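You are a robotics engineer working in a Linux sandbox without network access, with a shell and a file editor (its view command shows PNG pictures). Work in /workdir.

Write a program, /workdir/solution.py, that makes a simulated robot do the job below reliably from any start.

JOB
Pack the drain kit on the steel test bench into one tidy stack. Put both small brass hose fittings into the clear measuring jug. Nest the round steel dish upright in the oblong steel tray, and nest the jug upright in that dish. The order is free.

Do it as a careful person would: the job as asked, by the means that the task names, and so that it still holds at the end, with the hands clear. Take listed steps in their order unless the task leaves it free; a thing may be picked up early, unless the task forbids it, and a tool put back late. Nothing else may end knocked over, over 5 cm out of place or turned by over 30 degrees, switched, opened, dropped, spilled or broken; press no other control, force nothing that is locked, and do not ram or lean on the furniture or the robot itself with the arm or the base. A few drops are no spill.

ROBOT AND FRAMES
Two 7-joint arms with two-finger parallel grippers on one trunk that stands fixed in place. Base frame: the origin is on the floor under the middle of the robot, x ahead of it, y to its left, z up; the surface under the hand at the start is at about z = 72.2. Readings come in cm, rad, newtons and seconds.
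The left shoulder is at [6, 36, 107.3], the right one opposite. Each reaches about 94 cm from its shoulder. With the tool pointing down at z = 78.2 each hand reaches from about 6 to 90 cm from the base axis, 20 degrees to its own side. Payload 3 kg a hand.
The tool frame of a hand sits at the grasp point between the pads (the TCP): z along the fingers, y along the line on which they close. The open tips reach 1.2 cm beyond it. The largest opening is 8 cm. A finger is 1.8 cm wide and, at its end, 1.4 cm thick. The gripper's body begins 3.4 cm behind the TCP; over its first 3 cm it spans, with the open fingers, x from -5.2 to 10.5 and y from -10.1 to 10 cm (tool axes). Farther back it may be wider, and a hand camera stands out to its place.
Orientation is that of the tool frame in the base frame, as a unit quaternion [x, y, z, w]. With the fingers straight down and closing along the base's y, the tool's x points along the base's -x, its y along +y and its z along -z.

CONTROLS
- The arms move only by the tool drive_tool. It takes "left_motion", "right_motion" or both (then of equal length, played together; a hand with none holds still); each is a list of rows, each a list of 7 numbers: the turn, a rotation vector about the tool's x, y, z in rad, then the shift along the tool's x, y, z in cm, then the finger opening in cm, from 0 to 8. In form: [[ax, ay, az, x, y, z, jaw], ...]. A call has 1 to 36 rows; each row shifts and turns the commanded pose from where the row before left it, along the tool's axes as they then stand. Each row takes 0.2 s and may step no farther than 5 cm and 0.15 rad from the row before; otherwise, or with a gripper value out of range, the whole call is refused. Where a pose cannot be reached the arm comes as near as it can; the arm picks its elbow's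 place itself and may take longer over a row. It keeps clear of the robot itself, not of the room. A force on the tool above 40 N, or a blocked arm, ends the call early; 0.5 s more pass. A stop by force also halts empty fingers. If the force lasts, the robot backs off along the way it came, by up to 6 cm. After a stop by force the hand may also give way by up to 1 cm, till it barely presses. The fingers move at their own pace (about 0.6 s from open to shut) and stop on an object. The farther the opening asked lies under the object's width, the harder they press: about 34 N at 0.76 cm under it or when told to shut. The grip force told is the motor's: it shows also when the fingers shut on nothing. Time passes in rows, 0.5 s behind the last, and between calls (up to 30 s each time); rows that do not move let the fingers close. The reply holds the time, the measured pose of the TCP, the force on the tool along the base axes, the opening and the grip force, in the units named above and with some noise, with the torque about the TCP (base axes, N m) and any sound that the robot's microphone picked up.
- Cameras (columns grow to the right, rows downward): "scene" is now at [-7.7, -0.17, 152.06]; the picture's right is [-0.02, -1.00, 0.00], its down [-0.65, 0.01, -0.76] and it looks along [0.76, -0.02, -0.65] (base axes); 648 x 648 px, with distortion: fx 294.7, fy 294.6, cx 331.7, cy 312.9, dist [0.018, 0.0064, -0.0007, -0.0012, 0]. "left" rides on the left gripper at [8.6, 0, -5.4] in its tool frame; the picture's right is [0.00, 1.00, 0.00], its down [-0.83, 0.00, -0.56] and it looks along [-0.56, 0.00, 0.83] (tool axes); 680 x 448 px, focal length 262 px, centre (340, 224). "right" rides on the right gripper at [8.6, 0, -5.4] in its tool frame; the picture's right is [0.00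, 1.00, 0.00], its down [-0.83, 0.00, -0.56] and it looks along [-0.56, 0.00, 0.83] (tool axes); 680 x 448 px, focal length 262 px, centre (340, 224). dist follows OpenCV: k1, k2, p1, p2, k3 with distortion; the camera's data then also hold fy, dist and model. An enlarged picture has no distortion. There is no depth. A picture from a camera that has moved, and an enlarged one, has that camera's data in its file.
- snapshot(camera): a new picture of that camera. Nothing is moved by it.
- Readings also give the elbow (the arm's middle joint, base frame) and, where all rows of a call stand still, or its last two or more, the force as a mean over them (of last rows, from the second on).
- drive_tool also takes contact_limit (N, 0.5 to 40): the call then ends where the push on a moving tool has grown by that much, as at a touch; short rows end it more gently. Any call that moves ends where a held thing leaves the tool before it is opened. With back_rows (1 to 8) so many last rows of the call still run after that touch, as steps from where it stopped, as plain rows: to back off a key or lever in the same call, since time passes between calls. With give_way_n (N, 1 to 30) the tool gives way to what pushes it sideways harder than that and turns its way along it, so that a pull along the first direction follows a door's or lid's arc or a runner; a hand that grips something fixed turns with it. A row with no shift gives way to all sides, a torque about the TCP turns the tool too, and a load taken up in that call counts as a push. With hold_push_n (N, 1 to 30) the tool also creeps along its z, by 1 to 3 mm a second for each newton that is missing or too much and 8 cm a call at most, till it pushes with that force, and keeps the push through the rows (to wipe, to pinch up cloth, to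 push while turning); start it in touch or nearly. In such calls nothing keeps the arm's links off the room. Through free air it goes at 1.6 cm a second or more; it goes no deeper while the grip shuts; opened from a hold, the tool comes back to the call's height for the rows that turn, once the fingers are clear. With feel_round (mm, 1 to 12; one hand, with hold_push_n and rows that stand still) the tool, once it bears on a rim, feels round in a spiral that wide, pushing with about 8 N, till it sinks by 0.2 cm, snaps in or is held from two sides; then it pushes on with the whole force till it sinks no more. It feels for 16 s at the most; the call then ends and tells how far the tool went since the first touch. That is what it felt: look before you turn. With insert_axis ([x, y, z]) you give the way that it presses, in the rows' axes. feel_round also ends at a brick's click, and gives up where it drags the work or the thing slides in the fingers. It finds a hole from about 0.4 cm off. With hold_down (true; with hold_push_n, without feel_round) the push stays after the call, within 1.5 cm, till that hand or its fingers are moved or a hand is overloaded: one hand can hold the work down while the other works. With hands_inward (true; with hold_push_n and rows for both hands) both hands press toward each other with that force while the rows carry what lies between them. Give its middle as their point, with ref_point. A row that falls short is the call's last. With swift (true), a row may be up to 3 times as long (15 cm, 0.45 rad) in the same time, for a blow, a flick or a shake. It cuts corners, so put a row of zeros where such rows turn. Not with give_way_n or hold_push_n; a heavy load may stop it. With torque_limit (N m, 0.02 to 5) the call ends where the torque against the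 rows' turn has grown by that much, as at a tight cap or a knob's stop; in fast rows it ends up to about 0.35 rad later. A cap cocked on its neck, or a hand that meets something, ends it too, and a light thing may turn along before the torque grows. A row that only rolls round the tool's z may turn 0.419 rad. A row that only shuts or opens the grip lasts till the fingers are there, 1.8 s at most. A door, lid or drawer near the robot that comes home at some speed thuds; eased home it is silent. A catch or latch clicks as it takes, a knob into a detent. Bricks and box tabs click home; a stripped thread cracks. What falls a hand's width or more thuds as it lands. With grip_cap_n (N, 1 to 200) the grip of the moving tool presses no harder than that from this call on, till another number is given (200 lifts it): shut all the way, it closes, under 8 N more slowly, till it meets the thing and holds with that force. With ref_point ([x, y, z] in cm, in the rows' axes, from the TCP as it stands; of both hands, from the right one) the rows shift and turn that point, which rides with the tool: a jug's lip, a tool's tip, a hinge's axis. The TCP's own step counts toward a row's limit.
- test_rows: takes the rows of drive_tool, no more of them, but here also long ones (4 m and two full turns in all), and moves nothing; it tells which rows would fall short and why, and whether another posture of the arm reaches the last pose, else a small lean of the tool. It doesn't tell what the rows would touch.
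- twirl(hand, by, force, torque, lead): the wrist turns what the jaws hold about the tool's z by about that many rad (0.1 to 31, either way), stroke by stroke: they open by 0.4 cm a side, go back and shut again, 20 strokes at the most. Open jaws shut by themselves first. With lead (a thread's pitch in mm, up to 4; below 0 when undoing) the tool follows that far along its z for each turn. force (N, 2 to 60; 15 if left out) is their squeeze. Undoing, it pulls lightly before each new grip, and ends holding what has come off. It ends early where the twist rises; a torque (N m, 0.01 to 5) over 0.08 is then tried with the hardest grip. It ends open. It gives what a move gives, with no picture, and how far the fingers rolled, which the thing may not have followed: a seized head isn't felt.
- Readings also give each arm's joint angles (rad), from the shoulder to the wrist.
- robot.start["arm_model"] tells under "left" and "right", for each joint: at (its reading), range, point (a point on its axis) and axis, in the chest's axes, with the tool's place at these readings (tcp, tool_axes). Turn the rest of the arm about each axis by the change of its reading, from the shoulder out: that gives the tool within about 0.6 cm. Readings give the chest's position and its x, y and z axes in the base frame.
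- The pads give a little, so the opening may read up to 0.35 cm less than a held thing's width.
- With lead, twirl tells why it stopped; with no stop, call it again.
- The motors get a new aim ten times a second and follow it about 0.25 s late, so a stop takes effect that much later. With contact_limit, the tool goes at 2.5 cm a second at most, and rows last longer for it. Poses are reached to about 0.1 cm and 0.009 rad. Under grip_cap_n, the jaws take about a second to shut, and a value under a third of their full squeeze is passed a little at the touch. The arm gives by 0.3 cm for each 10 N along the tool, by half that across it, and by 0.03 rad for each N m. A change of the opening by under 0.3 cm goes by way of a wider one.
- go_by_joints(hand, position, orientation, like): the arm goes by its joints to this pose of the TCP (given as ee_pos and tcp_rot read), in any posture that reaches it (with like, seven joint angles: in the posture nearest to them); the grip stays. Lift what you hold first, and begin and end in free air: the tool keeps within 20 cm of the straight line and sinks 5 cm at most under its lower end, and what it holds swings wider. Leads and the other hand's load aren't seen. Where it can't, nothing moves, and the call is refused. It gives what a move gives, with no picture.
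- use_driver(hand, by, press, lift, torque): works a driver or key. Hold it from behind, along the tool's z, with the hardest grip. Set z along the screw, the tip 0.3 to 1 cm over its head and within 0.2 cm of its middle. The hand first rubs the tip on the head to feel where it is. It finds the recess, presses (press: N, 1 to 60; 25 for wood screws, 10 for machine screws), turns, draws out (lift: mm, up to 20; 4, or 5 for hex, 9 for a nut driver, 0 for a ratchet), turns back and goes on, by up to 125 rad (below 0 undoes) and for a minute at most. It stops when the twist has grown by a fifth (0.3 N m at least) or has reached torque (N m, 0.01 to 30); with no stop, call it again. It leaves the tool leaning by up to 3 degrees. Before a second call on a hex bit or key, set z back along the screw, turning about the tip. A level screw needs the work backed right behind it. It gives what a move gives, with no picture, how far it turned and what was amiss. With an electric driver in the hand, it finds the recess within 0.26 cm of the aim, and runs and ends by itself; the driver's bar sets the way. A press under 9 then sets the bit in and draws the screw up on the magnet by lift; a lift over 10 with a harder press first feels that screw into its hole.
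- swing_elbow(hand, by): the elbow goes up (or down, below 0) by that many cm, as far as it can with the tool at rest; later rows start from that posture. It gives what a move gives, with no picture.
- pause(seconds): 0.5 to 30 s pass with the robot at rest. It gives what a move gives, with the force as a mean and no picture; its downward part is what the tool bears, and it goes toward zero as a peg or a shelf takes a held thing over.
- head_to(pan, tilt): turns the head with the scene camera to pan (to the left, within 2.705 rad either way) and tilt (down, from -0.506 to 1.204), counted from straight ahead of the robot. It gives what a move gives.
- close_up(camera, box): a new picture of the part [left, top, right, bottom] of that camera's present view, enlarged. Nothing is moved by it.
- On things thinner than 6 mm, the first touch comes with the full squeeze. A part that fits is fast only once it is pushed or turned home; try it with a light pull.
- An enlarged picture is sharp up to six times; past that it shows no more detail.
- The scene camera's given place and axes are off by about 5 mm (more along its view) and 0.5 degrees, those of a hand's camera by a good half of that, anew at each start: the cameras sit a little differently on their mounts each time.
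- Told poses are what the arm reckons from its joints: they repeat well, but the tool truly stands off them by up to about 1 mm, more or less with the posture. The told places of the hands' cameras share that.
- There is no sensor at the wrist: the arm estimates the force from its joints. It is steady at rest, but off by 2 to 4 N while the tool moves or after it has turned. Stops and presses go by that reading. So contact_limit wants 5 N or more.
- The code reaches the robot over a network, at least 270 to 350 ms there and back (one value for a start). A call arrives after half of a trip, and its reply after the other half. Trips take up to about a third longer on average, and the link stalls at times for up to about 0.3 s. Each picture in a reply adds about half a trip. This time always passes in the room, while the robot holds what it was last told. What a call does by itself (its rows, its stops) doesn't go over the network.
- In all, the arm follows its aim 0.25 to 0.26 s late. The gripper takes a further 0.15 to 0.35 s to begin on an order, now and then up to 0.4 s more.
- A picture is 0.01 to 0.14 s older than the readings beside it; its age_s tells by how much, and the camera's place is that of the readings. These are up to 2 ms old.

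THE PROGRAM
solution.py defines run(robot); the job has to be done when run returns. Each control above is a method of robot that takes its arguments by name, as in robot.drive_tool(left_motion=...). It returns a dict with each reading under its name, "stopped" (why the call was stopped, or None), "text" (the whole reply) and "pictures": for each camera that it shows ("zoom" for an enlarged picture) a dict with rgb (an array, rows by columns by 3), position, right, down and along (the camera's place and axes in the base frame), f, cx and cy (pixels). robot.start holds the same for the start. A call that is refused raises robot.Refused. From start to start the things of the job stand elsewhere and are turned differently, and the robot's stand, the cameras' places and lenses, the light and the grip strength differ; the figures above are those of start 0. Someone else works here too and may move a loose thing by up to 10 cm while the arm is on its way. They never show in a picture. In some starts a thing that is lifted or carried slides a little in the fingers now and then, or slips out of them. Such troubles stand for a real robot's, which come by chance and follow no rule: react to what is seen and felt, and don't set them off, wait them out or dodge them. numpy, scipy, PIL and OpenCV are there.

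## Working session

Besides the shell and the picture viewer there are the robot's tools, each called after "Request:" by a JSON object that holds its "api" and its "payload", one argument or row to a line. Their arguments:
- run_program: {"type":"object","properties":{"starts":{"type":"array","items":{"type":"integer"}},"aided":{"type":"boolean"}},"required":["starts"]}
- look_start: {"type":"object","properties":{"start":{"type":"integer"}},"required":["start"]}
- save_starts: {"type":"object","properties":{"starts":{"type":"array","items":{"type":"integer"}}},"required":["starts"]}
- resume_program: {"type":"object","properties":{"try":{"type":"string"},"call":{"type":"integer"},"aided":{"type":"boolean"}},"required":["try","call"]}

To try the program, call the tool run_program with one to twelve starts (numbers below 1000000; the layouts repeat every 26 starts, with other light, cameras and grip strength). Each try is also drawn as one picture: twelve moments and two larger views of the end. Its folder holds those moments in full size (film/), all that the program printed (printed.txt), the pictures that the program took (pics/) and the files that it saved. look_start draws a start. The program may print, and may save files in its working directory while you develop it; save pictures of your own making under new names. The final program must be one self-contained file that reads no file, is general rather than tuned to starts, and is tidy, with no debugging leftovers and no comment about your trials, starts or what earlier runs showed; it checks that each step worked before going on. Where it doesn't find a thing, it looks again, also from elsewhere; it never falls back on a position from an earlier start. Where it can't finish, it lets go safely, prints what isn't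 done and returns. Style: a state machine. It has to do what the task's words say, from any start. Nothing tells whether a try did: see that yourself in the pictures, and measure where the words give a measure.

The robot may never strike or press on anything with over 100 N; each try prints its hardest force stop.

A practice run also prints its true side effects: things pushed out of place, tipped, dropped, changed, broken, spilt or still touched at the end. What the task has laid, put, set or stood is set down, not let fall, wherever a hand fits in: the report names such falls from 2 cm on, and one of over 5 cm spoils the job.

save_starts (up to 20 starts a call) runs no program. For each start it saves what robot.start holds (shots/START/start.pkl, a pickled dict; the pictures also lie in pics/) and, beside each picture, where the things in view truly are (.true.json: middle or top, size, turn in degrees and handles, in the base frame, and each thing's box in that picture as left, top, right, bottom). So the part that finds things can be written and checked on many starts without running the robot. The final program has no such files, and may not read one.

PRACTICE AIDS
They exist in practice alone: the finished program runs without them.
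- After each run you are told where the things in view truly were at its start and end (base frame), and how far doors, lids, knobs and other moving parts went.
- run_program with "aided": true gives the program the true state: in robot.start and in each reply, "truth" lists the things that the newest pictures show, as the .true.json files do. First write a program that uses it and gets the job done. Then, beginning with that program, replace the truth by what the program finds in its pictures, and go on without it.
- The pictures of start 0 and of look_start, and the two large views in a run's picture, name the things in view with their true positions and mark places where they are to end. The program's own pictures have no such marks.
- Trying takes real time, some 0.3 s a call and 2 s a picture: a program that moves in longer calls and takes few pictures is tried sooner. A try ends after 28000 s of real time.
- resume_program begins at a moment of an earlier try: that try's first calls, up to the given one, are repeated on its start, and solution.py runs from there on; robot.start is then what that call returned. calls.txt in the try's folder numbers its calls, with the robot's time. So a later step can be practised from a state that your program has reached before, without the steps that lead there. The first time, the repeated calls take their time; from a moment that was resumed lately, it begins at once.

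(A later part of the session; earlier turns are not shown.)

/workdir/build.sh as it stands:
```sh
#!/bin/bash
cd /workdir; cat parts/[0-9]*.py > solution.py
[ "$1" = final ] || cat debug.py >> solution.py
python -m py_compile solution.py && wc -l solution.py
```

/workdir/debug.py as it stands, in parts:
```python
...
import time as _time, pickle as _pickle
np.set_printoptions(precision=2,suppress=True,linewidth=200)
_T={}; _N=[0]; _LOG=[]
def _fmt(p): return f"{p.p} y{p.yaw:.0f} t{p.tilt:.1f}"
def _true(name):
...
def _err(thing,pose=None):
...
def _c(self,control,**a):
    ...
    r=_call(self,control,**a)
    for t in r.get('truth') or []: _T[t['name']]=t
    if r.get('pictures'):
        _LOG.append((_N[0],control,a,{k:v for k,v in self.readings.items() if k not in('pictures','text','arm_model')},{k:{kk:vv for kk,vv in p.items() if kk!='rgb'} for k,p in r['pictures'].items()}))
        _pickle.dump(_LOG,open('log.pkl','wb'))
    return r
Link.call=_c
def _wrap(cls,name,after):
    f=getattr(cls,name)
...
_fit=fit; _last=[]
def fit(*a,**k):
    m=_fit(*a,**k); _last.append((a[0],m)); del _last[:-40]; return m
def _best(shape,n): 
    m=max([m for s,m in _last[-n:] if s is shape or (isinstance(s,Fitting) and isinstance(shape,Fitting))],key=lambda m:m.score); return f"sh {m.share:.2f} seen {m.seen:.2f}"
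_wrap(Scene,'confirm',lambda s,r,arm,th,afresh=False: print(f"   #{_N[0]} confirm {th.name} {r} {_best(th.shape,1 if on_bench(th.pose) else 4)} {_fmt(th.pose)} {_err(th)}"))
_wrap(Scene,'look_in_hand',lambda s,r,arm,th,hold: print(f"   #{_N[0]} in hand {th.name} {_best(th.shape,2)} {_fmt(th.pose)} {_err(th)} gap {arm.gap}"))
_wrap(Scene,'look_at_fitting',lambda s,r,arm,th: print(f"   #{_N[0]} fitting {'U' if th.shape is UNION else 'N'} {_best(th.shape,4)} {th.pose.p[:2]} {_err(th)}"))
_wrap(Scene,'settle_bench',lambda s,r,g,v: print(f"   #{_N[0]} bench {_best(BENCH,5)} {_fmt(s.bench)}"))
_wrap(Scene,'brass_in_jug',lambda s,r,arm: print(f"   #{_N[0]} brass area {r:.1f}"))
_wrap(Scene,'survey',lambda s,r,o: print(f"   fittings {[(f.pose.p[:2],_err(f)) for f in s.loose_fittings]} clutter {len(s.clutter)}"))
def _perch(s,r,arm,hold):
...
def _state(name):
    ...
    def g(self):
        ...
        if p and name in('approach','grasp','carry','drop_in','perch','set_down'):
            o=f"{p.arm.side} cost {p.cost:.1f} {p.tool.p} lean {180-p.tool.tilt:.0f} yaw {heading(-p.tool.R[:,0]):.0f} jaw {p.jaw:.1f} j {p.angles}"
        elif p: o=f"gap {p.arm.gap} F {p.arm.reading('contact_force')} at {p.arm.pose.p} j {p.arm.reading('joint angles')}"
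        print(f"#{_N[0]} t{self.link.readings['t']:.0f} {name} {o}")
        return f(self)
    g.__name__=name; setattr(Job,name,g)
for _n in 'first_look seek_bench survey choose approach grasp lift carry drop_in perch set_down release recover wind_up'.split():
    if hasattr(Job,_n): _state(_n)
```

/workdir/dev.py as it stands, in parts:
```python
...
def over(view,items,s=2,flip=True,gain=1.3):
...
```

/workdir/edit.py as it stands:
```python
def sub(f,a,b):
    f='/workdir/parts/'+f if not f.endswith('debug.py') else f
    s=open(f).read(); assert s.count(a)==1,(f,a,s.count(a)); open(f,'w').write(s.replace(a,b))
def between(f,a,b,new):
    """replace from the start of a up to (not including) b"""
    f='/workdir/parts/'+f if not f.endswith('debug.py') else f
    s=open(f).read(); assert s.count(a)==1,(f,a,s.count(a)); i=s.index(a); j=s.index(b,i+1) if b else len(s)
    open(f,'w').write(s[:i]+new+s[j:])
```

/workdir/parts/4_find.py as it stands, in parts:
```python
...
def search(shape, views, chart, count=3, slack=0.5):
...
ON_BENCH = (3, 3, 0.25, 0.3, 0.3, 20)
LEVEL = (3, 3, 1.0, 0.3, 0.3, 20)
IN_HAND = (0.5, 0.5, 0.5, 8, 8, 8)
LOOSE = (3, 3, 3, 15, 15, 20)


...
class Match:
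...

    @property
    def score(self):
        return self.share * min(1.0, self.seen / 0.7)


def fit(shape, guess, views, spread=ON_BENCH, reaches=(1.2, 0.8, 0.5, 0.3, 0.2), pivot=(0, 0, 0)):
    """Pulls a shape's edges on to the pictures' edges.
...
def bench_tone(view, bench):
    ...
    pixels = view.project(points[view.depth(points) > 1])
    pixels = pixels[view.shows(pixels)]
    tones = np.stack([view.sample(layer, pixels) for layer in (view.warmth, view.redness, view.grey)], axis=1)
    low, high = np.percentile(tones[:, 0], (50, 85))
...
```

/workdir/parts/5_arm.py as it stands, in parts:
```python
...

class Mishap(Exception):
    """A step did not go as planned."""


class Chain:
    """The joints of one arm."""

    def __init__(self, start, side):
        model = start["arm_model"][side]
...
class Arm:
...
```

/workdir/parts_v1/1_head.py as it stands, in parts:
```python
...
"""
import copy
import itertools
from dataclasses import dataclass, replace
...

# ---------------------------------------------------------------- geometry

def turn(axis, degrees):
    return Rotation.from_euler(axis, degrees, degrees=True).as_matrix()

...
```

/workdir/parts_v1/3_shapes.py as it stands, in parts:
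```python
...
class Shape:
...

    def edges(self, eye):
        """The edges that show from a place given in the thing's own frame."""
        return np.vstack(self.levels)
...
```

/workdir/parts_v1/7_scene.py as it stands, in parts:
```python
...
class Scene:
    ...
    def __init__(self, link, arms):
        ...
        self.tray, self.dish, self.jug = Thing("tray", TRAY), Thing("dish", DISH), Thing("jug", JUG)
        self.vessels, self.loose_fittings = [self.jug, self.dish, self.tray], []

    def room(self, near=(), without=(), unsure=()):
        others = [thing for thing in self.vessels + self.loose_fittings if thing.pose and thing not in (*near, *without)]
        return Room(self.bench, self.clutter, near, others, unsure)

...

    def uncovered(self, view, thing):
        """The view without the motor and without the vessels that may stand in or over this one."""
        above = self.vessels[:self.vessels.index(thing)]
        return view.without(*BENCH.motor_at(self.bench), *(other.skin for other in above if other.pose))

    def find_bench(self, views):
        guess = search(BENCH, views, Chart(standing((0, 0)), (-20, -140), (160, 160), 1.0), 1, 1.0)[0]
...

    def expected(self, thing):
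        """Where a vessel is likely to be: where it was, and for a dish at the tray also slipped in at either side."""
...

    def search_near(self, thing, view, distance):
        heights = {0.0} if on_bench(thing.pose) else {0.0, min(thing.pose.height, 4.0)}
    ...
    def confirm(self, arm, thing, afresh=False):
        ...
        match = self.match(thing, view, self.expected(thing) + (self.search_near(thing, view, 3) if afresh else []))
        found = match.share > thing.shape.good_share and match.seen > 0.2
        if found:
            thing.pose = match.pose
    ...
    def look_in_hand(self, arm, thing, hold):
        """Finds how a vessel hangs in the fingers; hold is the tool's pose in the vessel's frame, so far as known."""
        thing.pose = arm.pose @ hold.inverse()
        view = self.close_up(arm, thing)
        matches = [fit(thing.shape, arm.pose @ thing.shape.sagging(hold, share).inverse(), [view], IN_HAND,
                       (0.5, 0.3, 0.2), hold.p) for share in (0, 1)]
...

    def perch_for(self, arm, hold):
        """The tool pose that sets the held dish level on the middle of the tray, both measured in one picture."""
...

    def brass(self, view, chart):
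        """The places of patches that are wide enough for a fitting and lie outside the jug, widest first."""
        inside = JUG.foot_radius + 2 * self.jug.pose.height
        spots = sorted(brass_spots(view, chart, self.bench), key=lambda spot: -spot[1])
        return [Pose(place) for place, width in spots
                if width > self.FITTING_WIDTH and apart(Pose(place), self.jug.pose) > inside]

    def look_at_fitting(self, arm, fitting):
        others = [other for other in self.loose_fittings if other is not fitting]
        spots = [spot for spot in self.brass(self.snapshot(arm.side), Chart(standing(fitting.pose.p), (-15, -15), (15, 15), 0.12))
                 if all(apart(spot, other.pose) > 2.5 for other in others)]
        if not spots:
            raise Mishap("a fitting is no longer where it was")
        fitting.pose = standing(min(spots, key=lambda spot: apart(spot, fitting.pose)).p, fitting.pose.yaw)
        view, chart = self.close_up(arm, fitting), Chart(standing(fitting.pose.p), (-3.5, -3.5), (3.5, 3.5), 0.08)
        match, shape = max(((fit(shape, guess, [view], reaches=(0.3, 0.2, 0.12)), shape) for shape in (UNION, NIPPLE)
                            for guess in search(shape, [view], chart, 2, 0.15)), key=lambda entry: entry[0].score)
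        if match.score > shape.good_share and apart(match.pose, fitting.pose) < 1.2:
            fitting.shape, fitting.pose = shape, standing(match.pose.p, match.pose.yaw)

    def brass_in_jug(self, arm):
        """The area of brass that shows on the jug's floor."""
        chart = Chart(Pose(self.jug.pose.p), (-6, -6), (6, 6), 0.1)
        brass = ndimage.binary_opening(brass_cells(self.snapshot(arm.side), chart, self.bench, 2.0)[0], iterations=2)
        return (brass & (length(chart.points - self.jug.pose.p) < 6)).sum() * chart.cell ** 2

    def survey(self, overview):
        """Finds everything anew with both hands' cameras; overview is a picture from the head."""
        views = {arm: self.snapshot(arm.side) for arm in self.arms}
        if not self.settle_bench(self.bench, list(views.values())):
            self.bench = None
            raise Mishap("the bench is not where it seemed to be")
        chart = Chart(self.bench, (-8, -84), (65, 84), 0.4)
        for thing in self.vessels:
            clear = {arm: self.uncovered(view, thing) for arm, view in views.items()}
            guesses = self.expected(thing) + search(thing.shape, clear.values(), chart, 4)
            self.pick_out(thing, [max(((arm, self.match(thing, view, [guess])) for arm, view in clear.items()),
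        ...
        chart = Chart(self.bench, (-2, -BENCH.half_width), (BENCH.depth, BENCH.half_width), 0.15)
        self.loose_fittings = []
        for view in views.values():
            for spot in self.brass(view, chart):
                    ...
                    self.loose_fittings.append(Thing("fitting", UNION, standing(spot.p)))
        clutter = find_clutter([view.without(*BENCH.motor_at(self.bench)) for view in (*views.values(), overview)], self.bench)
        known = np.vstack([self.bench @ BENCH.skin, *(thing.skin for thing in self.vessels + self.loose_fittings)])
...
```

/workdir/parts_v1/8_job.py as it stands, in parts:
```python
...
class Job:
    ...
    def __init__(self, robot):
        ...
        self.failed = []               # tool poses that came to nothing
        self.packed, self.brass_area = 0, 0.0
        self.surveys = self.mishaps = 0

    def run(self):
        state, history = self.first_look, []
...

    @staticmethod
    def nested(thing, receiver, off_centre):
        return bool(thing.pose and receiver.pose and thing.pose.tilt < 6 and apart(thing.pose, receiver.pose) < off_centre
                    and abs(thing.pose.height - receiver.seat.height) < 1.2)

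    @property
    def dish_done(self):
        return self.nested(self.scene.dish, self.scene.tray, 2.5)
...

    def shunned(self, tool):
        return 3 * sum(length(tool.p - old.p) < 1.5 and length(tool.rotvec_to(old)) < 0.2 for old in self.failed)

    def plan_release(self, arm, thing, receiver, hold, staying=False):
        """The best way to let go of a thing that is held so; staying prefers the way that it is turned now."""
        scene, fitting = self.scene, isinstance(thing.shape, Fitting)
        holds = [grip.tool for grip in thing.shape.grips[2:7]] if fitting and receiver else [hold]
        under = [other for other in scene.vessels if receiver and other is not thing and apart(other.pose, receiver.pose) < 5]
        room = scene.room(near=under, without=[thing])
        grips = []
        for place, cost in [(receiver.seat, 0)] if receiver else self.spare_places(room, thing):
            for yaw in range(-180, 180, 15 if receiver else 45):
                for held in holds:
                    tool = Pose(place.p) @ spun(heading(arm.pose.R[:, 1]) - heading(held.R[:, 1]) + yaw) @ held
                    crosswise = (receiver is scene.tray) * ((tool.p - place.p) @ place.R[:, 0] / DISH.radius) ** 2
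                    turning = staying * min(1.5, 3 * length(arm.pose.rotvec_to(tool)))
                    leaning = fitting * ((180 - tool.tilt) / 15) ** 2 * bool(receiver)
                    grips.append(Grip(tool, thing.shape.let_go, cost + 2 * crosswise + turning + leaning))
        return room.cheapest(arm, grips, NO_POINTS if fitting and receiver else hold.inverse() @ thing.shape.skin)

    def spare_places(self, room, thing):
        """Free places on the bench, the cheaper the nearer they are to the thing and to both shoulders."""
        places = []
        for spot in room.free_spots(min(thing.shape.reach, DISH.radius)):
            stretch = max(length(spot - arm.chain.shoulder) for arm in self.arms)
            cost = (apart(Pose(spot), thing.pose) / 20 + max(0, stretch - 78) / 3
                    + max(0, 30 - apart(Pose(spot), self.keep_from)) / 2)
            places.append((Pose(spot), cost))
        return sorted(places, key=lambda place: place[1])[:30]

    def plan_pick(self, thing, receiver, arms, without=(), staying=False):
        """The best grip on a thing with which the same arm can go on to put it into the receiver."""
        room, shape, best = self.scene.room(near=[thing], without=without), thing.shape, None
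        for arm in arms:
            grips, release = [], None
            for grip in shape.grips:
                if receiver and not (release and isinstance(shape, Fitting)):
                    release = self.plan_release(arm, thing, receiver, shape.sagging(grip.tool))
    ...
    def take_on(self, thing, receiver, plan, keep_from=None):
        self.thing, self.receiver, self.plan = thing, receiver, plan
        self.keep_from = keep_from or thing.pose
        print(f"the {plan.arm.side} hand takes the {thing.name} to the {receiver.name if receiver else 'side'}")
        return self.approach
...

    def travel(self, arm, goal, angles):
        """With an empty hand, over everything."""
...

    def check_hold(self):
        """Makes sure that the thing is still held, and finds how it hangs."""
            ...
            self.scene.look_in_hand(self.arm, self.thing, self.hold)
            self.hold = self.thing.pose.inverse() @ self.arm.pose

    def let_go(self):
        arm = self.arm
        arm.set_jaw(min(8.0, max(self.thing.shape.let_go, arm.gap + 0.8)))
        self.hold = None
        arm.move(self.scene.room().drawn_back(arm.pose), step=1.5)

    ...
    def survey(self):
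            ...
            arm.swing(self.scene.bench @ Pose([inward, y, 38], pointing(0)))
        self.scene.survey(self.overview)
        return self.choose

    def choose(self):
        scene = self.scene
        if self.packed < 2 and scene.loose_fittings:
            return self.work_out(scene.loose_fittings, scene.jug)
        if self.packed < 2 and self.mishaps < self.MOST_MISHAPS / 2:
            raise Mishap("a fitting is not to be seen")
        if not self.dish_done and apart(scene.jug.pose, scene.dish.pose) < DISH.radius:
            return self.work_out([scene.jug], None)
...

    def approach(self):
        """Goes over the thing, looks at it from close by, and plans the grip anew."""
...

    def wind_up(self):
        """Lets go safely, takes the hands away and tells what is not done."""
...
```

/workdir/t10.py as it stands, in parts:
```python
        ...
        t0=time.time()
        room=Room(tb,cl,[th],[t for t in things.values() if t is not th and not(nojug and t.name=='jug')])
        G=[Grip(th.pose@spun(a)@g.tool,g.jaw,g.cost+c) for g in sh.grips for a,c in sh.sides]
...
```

```bash
cd /workdir && python3 - <<'E'
from edit import *
sub('4_find.py','''IN_HAND = (0.5, 0.5, 0.5, 8, 8, 8)
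LOOSE = (3, 3, 3, 15, 15, 20)
''','''SEATED = (1, 1, 0.3, 1, 1, 20)
IN_HAND = (0.5, 0.5, 0.5, 8, 8, 8)
LOOSE = (3, 3, 3, 15, 15, 20)
WIDE, NARROW = (1.2, 0.8, 0.5, 0.3, 0.2), (0.5, 0.3, 0.2)
''')
sub('4_find.py','reaches=(1.2, 0.8, 0.5, 0.3, 0.2), pivot','reaches=WIDE, pivot')
sub('4_find.py','''    pixels = pixels[view.shows(pixels)]
    tones''','''    pixels = pixels[view.shows(pixels)] if len(pixels) else pixels
    if len(pixels) < 10:
        raise Mishap("the bench top does not show")
    tones''')
sub('5_arm.py','''class Mishap(Exception):
    """A step did not go as planned."""


''','')
sub('1_head.py','''

# ---------------------------------------------------------------- geometry
''','''

class Mishap(Exception):
    """A step did not go as planned."""


# ---------------------------------------------------------------- geometry
''')
f='7_scene.py'
sub(f,'''        self.vessels, self.loose_fittings = [self.jug, self.dish, self.tray], []
''','''        self.vessels = [self.jug, self.dish, self.tray]
        self.loose_fittings = []
        self.doubtful = []             # lesser patches of brass, which may be fittings as well
        self.lookalikes = []           # places where a close look showed no fitting
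        self.jug_weight = np.zeros(3)  # where the weight of the filled jug bears, in its own frame
''')
sub(f,"Room(self.bench, self.clutter,","Room(self.bench, self.arms, self.clutter,")
between(f,'    def uncovered','    def find_bench','''    def uncovered(self, view, thing):
        """The view without what may hide a vessel: the motor, and for the tray also the dish."""
        covers = [self.dish.skin] if thing is self.tray and self.dish.pose else []
        return view.without(*BENCH.motor_at(self.bench), *covers)

''')
between(f,'    def expected','    def search_near','''    def in_dish(self, pose):
        return bool(self.dish.pose and apart(pose, self.dish.pose) < DISH.radius - 2)

    def resting(self, place, yaw=0.0):
        """The pose of a fitting that stands at that place: on the bench, or in the dish."""
        return standing(place, yaw, self.dish.seat.height if self.in_dish(Pose(place)) else 0.0)

    def expected(self, thing):
        """Where a vessel is likely to be: where it was, or settled into the vessel under it."""
        if thing.pose is None:
            return []
        if thing is self.jug and self.in_dish(thing.pose):
            within = self.dish.pose.inverse() @ thing.pose
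            return [self.dish.pose @ Pose([*within.p[:2], DISH.seat], turn("z", within.yaw))]
        if thing is self.dish and self.tray.pose and apart(thing.pose, self.tray.pose) < 5:
            slipped = [self.tray.pose @ Pose([1.8 * side, 0, 1.35], turn("y", -14 * side)) for side in (1, -1)]
            return [thing.pose, self.tray.seat, *slipped]
        return [thing.pose]

    def match(self, thing, view, guesses):
        """The best fit from any of these guesses; what nearly stands on the bench is taken to stand there."""
        best = max((fit(thing.shape, guess, [view], LOOSE if thing is self.dish else ON_BENCH if on_bench(guess) else SEATED, reaches)
                    for guess in guesses for reaches in (WIDE, NARROW)), key=lambda match: match.score)
        if on_bench(best.pose):
            best = fit(thing.shape, standing(best.pose.p, best.pose.yaw), [view], ON_BENCH, NARROW)
            best.pose = standing(best.pose.p, best.pose.yaw)
        return best

''')
sub(f,'''        found = match.share > thing.shape.good_share and match.seen > 0.2
''','''        faint = thing is self.jug and self.in_dish(match.pose) and not on_bench(match.pose)
        found = match.share > thing.shape.good_share * (0.65 if faint else 1) and match.seen > 0.2
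''')
between(f,'        matches = [fit(thing.shape, arm.pose @ thing.shape.sagging','    def perch_for','''        best = max((fit(thing.shape, arm.pose @ thing.shape.sagging(hold, share).inverse(), [view], IN_HAND, reaches, hold.p)
                    for share in (0, 1) for reaches in (WIDE[1:], NARROW)), key=lambda match: match.share)
        if best.share < 0.65 * thing.shape.good_share:
            raise Mishap(f"the {thing.name} does not hang in the hand as it should")
        risen = (best.pose @ hold.p - arm.pose.p) @ UP
        thing.pose = best.pose.shifted(-max(0, risen - 0.2) * UP)

''')
sub(f,'''hold is the tool's pose in the vessel's frame, so far as known."""''','''it may have turned or slid down since it was held so."""''')
between(f,'    def brass(self','    def survey','''    def brass(self, view, chart):
        """The place and the width of each patch of brass outside the jug that might be a fitting."""
        inside = JUG.foot_radius + 2 * self.jug.pose.height
        return [(Thing("fitting", UNION, self.resting(place)), width) for place, width in brass_spots(view, chart, self.bench)
                if width > 1.4 and apart(Pose(place), self.jug.pose) > inside]

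    def look_at_fitting(self, arm, fitting):
        """Takes the nearest brass that has a fitting's outline or, as when it lies on its side, at least its width."""
        others = [other for other in self.loose_fittings if other is not fitting]
        spots = self.brass(self.snapshot(arm.side), Chart(Pose(fitting.pose.p), (-15, -15), (15, 15), 0.12))
        for spot, width in sorted(spots, key=lambda entry: apart(entry[0].pose, fitting.pose))[:3]:
            if any(apart(spot.pose, other.pose) < 2.5 for other in others):
                continue
            view, chart = self.close_up(arm, spot), Chart(spot.pose, (-3.5, -3.5), (3.5, 3.5), 0.08)
            match, shape = max(((fit(shape, guess, [view], reaches=(0.3, 0.2, 0.12)), shape) for shape in (UNION, NIPPLE)
                                for guess in search(shape, [view], chart, 2, 0.15)), key=lambda entry: entry[0].score)
            if match.score > shape.good_share and apart(match.pose, spot.pose) < 1.8:
                fitting.shape, fitting.pose = shape, self.resting(match.pose.p, match.pose.yaw)
                return
            if width > self.FITTING_WIDTH:
                fitting.pose = self.resting(spot.pose.p, fitting.pose.yaw)
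                return
        self.lookalikes.append(fitting.pose)
        raise Mishap("no fitting shows there from close by")

    def look_into_jug(self, arm):
        """Tells how many fittings show on the jug's floor, and notes where their weight lies."""
        chart = Chart(Pose(self.jug.pose.p), (-6, -6), (6, 6), 0.1)
        brass = brass_cells(self.snapshot(arm.side), chart, self.bench, 2.0)[0] & (length(chart.points - self.jug.pose.p) < 6)
        brass = ndimage.binary_fill_holes(ndimage.binary_opening(brass, iterations=2))
        count = int(np.digitize(brass.sum() * chart.cell ** 2, (3, 12.5)))
        if count:
            self.jug_weight = JUG.weight_with(self.jug.pose.inverse() @ chart.points[brass].mean(axis=0))
        return count

''')
sub(f,'''        for thing in self.vessels:
            clear''','''        for thing in (self.dish, self.tray, self.jug):
            clear''')
between(f,'''        self.loose_fittings = []
        for view in views.values():''','        clutter = find_clutter','''        self.loose_fittings, self.doubtful = [], []
        for spot, width in sorted((entry for view in views.values() for entry in self.brass(view, chart)), key=lambda entry: -entry[1]):
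            if all(apart(spot.pose, other.pose) > 3 for other in self.loose_fittings + self.doubtful):
                (self.loose_fittings if width > self.FITTING_WIDTH and not self.letdowns(spot) else self.doubtful).append(spot)
        self.doubtful.sort(key=self.letdowns)
''')
sub(f,'''    def look_at_fitting(self''','''    def letdowns(self, spot):
        return sum(apart(spot.pose, place) < 3 for place in self.lookalikes)

    def look_at_fitting(self''')
sub('3_shapes.py','''    def edges(self, eye):
        flare =''','''    @staticmethod
    def weight_with(brass):
        """Where the weight bears with the fittings' middle at that point; the handle adds a little."""
        return np.array([0.55, 0.55, 0]) * brass + [0.2, 0, 0]

    def edges(self, eye):
        flare =''')

f='8_job.py'
between(f,'        self.packed, self.brass_area = 0, 0.0','    def run(self)','''        self.fumbles = 0               # mishaps since the thing was taken
        self.packed = 0                # fittings in the jug
        self.counted = False           # whether the jug was looked into since the last survey
        self.surveys = self.mishaps = self.stackings = 0

''')
between(f,'    @staticmethod\n    def nested','    @property\n    def dish_done','''    def nested(self, thing, receiver, off_centre):
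        """Whether a vessel sits level in another; after several tries, a lean that it can keep will do."""
        lean, sunk = (6.5, 1.0) if self.stackings < 6 else (17, 1.8)
        return bool(thing.pose and receiver.pose and thing.pose.tilt < lean and apart(thing.pose, receiver.pose) < off_centre
                    and abs(thing.pose.height - receiver.seat.height) < sunk)

''')
between(f,'    def shunned','    def spare_places','''    def shunned(self, tool):
        return sum(4 * np.exp(-(length(tool.p - old.p) / 3) ** 2 - (length(tool.rotvec_to(old)) / 0.5) ** 2)
                   for old in self.failed if apart(tool, old) < 6)

    def balanced(self, placed):
        """The dish rocks on the tray's long walls: the jug goes where its weight bears between them. Also gives a cost."""
        along = self.scene.tray.pose.R[:, 1]
        overhang = placed.R @ self.scene.jug_weight @ along
        return placed.shifted(-np.clip(overhang, -0.7, 0.7) * along), min(2.0, (overhang / 0.7) ** 2)

    def plan_release(self, arm, thing, receiver, hold, staying=False):
        """The best way to let go of a thing that is held so; staying prefers the way that it is turned now."""
        scene = self.scene
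        holds = [grip.tool for grip in thing.shape.grips[2:7]] if receiver is scene.jug else [hold]
        under = [other for other in scene.vessels if receiver and other is not thing and apart(other.pose, receiver.pose) < 5]
        room = scene.room(near=under, without=[thing])
        places = [(receiver.seat, 0)] if receiver else self.spare_places(room, thing)
        grips = []
        for (place, cost), yaw, held in itertools.product(places, range(-180, 180, 15 if receiver else 45), holds):
            placed = Pose(place.p) @ spun(heading(arm.pose.R[:, 1]) - heading(held.R[:, 1]) + yaw)
            if receiver is scene.jug:
                cost = ((180 - held.tilt) / 15) ** 2
            elif receiver is scene.tray:
                cost = 2 * (placed.R @ held.p @ place.R[:, 0] / DISH.radius) ** 2
            elif receiver is scene.dish:
                placed, cost = self.balanced(placed)
            turning = staying * min(1.5, 3 * length(arm.pose.rotvec_to(placed @ held)))
            grips.append(Grip(placed @ held, thing.shape.let_go, cost + turning + self.shunned(placed @ held)))
        return room.cheapest(arm, grips, NO_POINTS if receiver is scene.jug else hold.inverse() @ thing.shape.skin)

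    def replan_release(self, staying=False):
        plan = self.plan_release(self.arm, self.thing, self.receiver, self.hold, staying)
        if plan is None:
            raise Mishap(f"the {self.thing.name} cannot be put there as it is held")
        self.plan = plan

''')
sub(f,'''        self.keep_from = keep_from or thing.pose
''','''        self.keep_from, self.fumbles = keep_from or thing.pose, 0
''')
between(f,'    def travel','    def check_hold','''    def travel(self, arm, goal, angles, onward=()):
        """With an empty hand, over everything."""
        far = apart(arm.pose, goal) > 6
        room = self.scene.room(unsure=[thing for thing in self.scene.vessels if thing.pose and far])
        arm.move(*room.route(arm, goal, angles, onward, pace=3.0))
        if length(arm.pose.p - goal.p) > 0.5:
            arm.move(goal, **Arm.GENTLY)

    def park(self, arm):
        if length(arm.pose.p - arm.home.p) < 2:
            return
        if self.scene.bench and arm.pose.height < 33:
            self.travel(arm, arm.home, arm.home_angles)
        else:
            arm.swing(arm.home)

    def hover(self, plan):
        for arm in self.arms:
            if arm is not plan.arm:
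                self.park(arm)
        plan.arm.jaw = plan.jaw
        self.travel(plan.arm, plan.hover, plan.angles, [plan.tool])

''')
sub(f,"arm.move(self.scene.room().drawn_back(arm.pose), step=1.5)","arm.move(self.scene.room().hover(arm.pose), step=1.5)")
sub(f,'''        self.scene.survey(self.overview)
        return self.choose
''','''        self.scene.survey(self.overview)
        self.counted = False
        return self.choose
''')
sub(f,'''        if self.packed < 2 and self.mishaps < self.MOST_MISHAPS / 2:
            raise Mishap("a fitting is not to be seen")
''','''        if self.packed < 2 and not self.counted:
            return self.count
        if self.packed < 2 and self.mishaps < self.MOST_MISHAPS / 2:
            if not scene.doubtful:
                raise Mishap("a fitting is not to be seen")
            scene.loose_fittings.append(scene.doubtful.pop(0))
            return self.choose
''')
sub(f,'''        scene = self.scene
        if self.packed < 2 and scene.loose''','''        scene, self.plan = self.scene, None
        if self.packed < 2 and scene.loose''')
between(f,'    def approach','    def wind_up','''    def count(self):
        """A fitting that is missing may have slipped into the jug."""
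        self.counted = True
        plans = [self.plan_release(arm, Thing("fitting", UNION), self.scene.jug, None) for arm in self.arms]
        for plan in sorted(filter(None, plans), key=lambda plan: plan.cost)[:1]:
            self.hover(plan)
            self.scene.look(plan.arm, self.scene.jug)
            self.packed = max(self.packed, self.scene.look_into_jug(plan.arm))
        return self.choose

    def approach(self):
        """Goes over the thing, looks at it from close by, and plans the grip anew."""
        arm = self.arm
        self.hover(self.plan)
        self.scene.look(arm, self.thing)
        if self.receiver is self.scene.tray and self.dish_done:
            return self.choose
        plan = self.plan_pick(self.thing, self.receiver, [arm], staying=True)
        if plan is None or plan.cost > max(self.EASY, self.plan.cost + 4):
            return self.choose
        self.plan = plan
        settled = length(plan.hover.p - arm.pose.p) < 5 and length(arm.pose.rotvec_to(plan.hover)) < 0.7
        return self.grasp if settled else self.approach

    def grasp(self):
        arm, low, high = self.arm, *self.thing.shape.held_gap
        arm.jaw = self.plan.jaw
        arm.move(self.plan.hover, **Arm.GENTLY)
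        try:
            arm.move(self.plan.tool, **Arm.GENTLY)
        except Mishap:
            if not self.has_fitting or length(arm.pose.p - self.plan.tool.p) > 0.8:
                raise
        arm.set_jaw(0)
        if not low < arm.gap < high:
            raise Mishap(f"the fingers did not close on the {self.thing.name}")
        self.hold = self.thing.pose.inverse() @ arm.pose
        return self.lift

    def lift(self):
        arm = self.arm
        clear = self.scene.room(without=[self.thing]).drawn_back(arm.pose, 4) if self.has_fitting else arm.pose.shifted(4 * UP)
        arm.move(clear, step=1.0)
        self.check_hold()
        self.replan_release()
        return self.carry

    def carry(self):
        """Takes the thing to just above where it goes, looks there, and comes back to this until both agree."""
        arm, thing, receiver, scene = self.arm, self.thing, self.receiver, self.scene
        room = scene.room(without=[thing], unsure=[receiver] if receiver else [])
        arm.move(*room.route(arm, self.plan.tool, self.plan.angles, pace=1.8, load=self.hold.inverse() @ thing.shape.skin,
                             upright=None if self.has_fitting else self.hold.inverse()), step=2.0)
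        self.check_hold()
        if receiver:
            scene.look(arm, receiver)
        self.replan_release(staying=True)
        if apart(arm.pose, self.plan.tool) > 1.0 or length(arm.pose.rotvec_to(self.plan.tool)) > 0.06:
            return self.carry
        return self.drop_in if receiver is scene.jug else self.perch if receiver is scene.tray else self.set_down

    def drop_in(self):
        """No hand fits into the jug: the fingers go as deep into it as they can."""
        arm, scene = self.arm, self.scene
        arm.move(Pose([*self.plan.tool.p[:2], arm.pose.p[2]], self.plan.tool.R), self.plan.tool, **Arm.GENTLY)
        self.check_hold()
        scene.loose_fittings.remove(self.thing)
        self.let_go()
        if not scene.look_into_jug(arm):
            raise Mishap("the fitting does not show in the jug")
        self.packed += 1
        return self.choose

    def perch(self):
        """The dish rests on the tray's long walls with little to spare, so it is centred just above them."""
        arm, scene = self.arm, self.scene
        goal = self.plan.tool
        for _ in range(4):
            arm.move(goal.shifted(2.0 * UP), **Arm.GENTLY)
            goal = scene.perch_for(arm, self.hold)
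            self.hold = scene.dish.pose.inverse() @ arm.pose
            if apart(arm.pose, goal) < 0.2 and length(arm.pose.rotvec_to(goal)) < 0.025:
                break
        else:
            raise Mishap("the dish does not come to rest over the tray")
        arm.move(goal.shifted(0.5 * UP), **Arm.GENTLY)
        arm.move(goal.shifted(0.05 * UP), **Arm.GENTLY)
        return self.release

    def set_down(self):
        self.arm.move(self.plan.tool.shifted(1.1 * UP), **Arm.GENTLY)
        self.arm.touch_down(2.2, 1.8)
        return self.release

    def release(self):
        arm, scene = self.arm, self.scene
        self.thing.pose = arm.pose @ self.hold.inverse()
        self.let_go()
        self.stackings += bool(self.receiver)
        if self.receiver is scene.dish:
            scene.look(arm, scene.dish)
        scene.look(arm, self.thing)
        return self.survey if self.fumbles and not self.receiver else self.choose

    def recover(self):
        """With the thing still held, tries once more and then sets it aside; else frees the hand and looks everything over."""
        if self.plan is None:
            return self.survey
        arm, (low, high) = self.arm, self.thing.shape.held_gap
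        self.failed.append(self.plan.tool)
        self.fumbles += 1
        if self.hold and low < arm.gap < high:
            if self.fumbles == 2 and self.receiver:
                self.receiver, self.keep_from = None, self.receiver.pose
            if self.fumbles < 4:
                self.replan_release()
                return self.carry
            self.put_down_here()
        if self.hold:
            self.thing.pose = (arm.pose @ self.hold.inverse()).levelled()
        plan, self.plan, self.hold = self.plan, None, None
        arm.set_jaw(max(plan.jaw, arm.gap))
        arm.move(self.scene.room().drawn_back(arm.pose, 0), step=1.5)
        return self.survey

    def put_down_here(self):
        """Lowers the held thing until it bears on something."""
        with contextlib.suppress(Mishap):
            self.arm.move(self.arm.pose.shifted((1 - self.arm.pose.height) * UP), step=0.5, contact_limit=8)

''')
sub(f,'''            self.hold = self.thing.pose.inverse() @ self.arm.pose

    def let_go''','''            self.hold = self.thing.pose.inverse() @ self.arm.pose
        if self.receiver is self.scene.dish:
            self.scene.look_into_jug(self.arm)

    def let_go''')
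sub('1_head.py','import copy\n','import contextlib\nimport copy\n')

d='/workdir/debug.py'
sub(d,'''_wrap(Scene,'brass_in_jug',lambda s,r,arm: print(f"   #{_N[0]} brass area {r:.1f}"))''','''def _into(s,r,arm):
    o=''
    if _true('jug') and 'brass hose union' in _T and 'brass hose nipple' in _T: o='true '+str([((np.array(_T['brass hose '+k]['centre'])-_true('jug')[0])@turn('z',s.jug.pose.yaw))[:2] for k in('union','nipple')])
    print(f"   #{_N[0]} in jug {r} area {_A[0]:.1f} mid {(s.jug_weight[:2]-[.2,0])/.55} {o}")
_wrap(Scene,'look_into_jug',_into)
_A=[0]; _dg=np.digitize
def _d(x,b,*a,**k): _A[0]=x; return _dg(x,b,*a,**k)
np.digitize=_d''')
sub(d,'''    for t in r.get('truth') or []: _T[t['name']]=t
''','''    for t in r.get('truth') or []:
        o=_T.get(t['name'])
        if o and 'centre' in t and length(np.subtract(o['centre'],t['centre']))>1.0 and t['name'] not in _H: print(f"   #{_N[0]} MOVED {t['name']} {o['centre']} -> {t['centre']} tilt {t.get('tilt')}")
        _T[t['name']]=t
    for k,v in r.items():
        if 'short' in k or 'out of reach' in k: print(f"   #{_N[0]} {control}: {k} {str(v)[:130]}")
''')
sub(d,"_T={}; ","_T={}; _H=set(); _F=[]; ")
sub(d,"    m=_fit(*a,**k); _last","    m=_fit(*a,**k); _F.append((_N[0],type(a[0]).__name__,a[1].p,a[1].R,a[3:],k,m.pose.p,m.pose.R,m.share,m.seen)); _last")
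sub(d,"        _pickle.dump(_LOG,open('log.pkl','wb'))","        _pickle.dump(_LOG,open('log.pkl','wb')); _pickle.dump(_F,open('fits.pkl','wb'))")
sub(d,'''        print(f"#{_N[0]} t{self''','''        if name=='lift': _H.clear(); _H.update({'fitting':['brass hose union','brass hose nipple'],'jug':['brass hose union','brass hose nipple','measuring jug'],'dish':['steel parts dish'],'tray':['steel drip tray']}[self.thing.name])
        if name in('choose','recover'): _H.clear()
        if name=='wind_up': _pickle.dump(_F,open('fits.pkl','wb'))
        print(f"#{_N[0]} t{self''')
sub(d,"survey choose approach","survey choose count approach")
sub(d,"1 if on_bench(th.pose) else 4","1 if on_bench(th.pose) else 2 if th.shape is JUG else 8")
sub(d,"{_best(th.shape,2)} {_fmt(th.pose)} {_err(th)} gap","{_best(th.shape,4)} {_fmt(th.pose)} {_err(th)} gap")
sub(d,'''j {p.angles}"''','''j5 {p.angles[4]:.1f}"''')
sub(d,''' j {p.arm.reading('joint angles')}"''','''"''')
sub(d,'''for f in s.loose_fittings]} clutter''','''for f in s.loose_fittings]} doubtful {len(s.doubtful)} clutter''')
E
./build.sh; sed -i 's/room=Room(tb,cl,/room=Room(tb,arms,cl,/' t10.py; python3 t10.py 0 1 2 3 4 5 6 16 23
```

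```text
1614 solution.py
0 0  r cost 5.5 gap 1.0 tilt 20 dir 21 off [0.   0.   1.99] jaw 5 back 14 j5 0.8 | 1.2
0 1  r cost 5.5 gap 1.0 tilt 20 dir 21 off [0.   0.   1.99] jaw 5 back 14 j5 0.8 | 1.1
1 0  2.1
1 1  r cost 4.9 gap 2.5 tilt 60 dir -82 off [-1.44  0.2   2.9 ] jaw 8 back 8 j5 -1.0 | 0.8
2 0  r cost 10.3 gap 1.3 tilt 51 dir 30 off [-1.28  0.68  2.73] jaw 8 back 10 j5 2.1 | 2.3
2 1  r cost 10.3 gap 1.3 tilt 51 dir 30 off [-1.28  0.68  2.73] jaw 8 back 10 j5 2.1 | 2.2
3 0  l cost 13.5 gap 1.1 tilt 30 dir -28 off [0.   0.   2.04] jaw 5 back 14 j5 -0.5 | r cost 11.8 gap 1.6 tilt 37 dir -88 off [-0.99  1.48  2.96] jaw 8 back 18 j5 -0.7 | 6.0
3 1  l cost 2.8 gap 2.0 tilt 35 dir -68 off [-0.15  0.37  2.58] jaw 5 back 14 j5 0.0 | r cost 4.8 gap 2.5 tilt 60 dir -68 off [-0.15  0.37  2.9 ] jaw 5 back 8 j5 -1.3 | 0.8
4 0  2.2
4 1  r cost 13.1 gap 0.6 tilt 60 dir -27 off [-0.36  0.18  2.9 ] jaw 5 back 8 j5 -2.4 | 2.2
5 0  l cost 12.5 gap 1.4 tilt 61 dir -23 off [-1.72 -0.46  3.13] jaw 8 back 8 j5 -2.0 | r cost 12.8 gap 1.4 tilt 61 dir -23 off [-1.72 -0.46  3.13] jaw 8 back 8 j5 -2.2 | 4.2
5 1  l cost 9.1 gap 1.2 tilt 35 dir -37 off [-0.04  1.78  2.58] jaw 8 back 14 j5 -0.1 | r cost 8.5 gap 1.8 tilt 60 dir -47 off [0.27 1.76 2.9 ] jaw 8 back 8 j5 -1.5 | 3.8
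6 0  r cost 8.3 gap 2.5 tilt 51 dir -101 off [-1.07  0.99  2.73] jaw 8 back 8 j5 -0.6 | 2.2
6 1  r cost 6.1 gap 1.6 tilt 50 dir -77 off [-0.09  0.39  2.01] jaw 5 back 8 j5 -1.0 | 1.2
16 0  l cost 5.5 gap 2.0 tilt 60 dir -0 off [-1.27  0.71  2.9 ] jaw 8 back 8 j5 -1.1 | r cost 4.8 gap 2.0 tilt 37 dir -20 off [-1.27  0.71  2.96] jaw 8 back 14 j5 -0.0 | 1.2
16 1  l cost 5.5 gap 2.0 tilt 60 dir -0 off [-1.27  0.71  2.9 ] jaw 8 back 8 j5 -1.1 | r cost 4.8 gap 2.0 tilt 37 dir -20 off [-1.27  0.71  2.96] jaw 8 back 14 j5 -0.0 | 1.3
23 0  r cost 12.2 gap 1.5 tilt 61 dir 33 off [-1.77  0.15  3.13] jaw 8 back 8 j5 1.6 | 2.2
23 1  r cost 12.2 gap 1.5 tilt 61 dir 33 off [-1.77  0.15  3.13] jaw 8 back 8 j5 1.6 | 2.3
```

```bash
cd /workdir && python3 - <<'E'
from edit import *
d='/workdir/debug.py'
sub(d,"np.set_printoptions","""import builtins as _b
def print(*a):
    s=' '.join(map(str,a))
    with open('dbg.txt','a') as f: f.write(s+'\\n')
    if not s.startswith(('#','   ','the ')): _b.print(s[:110])
np.set_printoptions""")
f='8_job.py'
sub(f,"def hover(self, plan)","def go_over(self, plan)")
sub(f,"self.hover(plan)","self.go_over(plan)")
sub(f,"self.hover(self.plan)","self.go_over(self.plan)")
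E
./build.sh
```

```text
1619 solution.py
```

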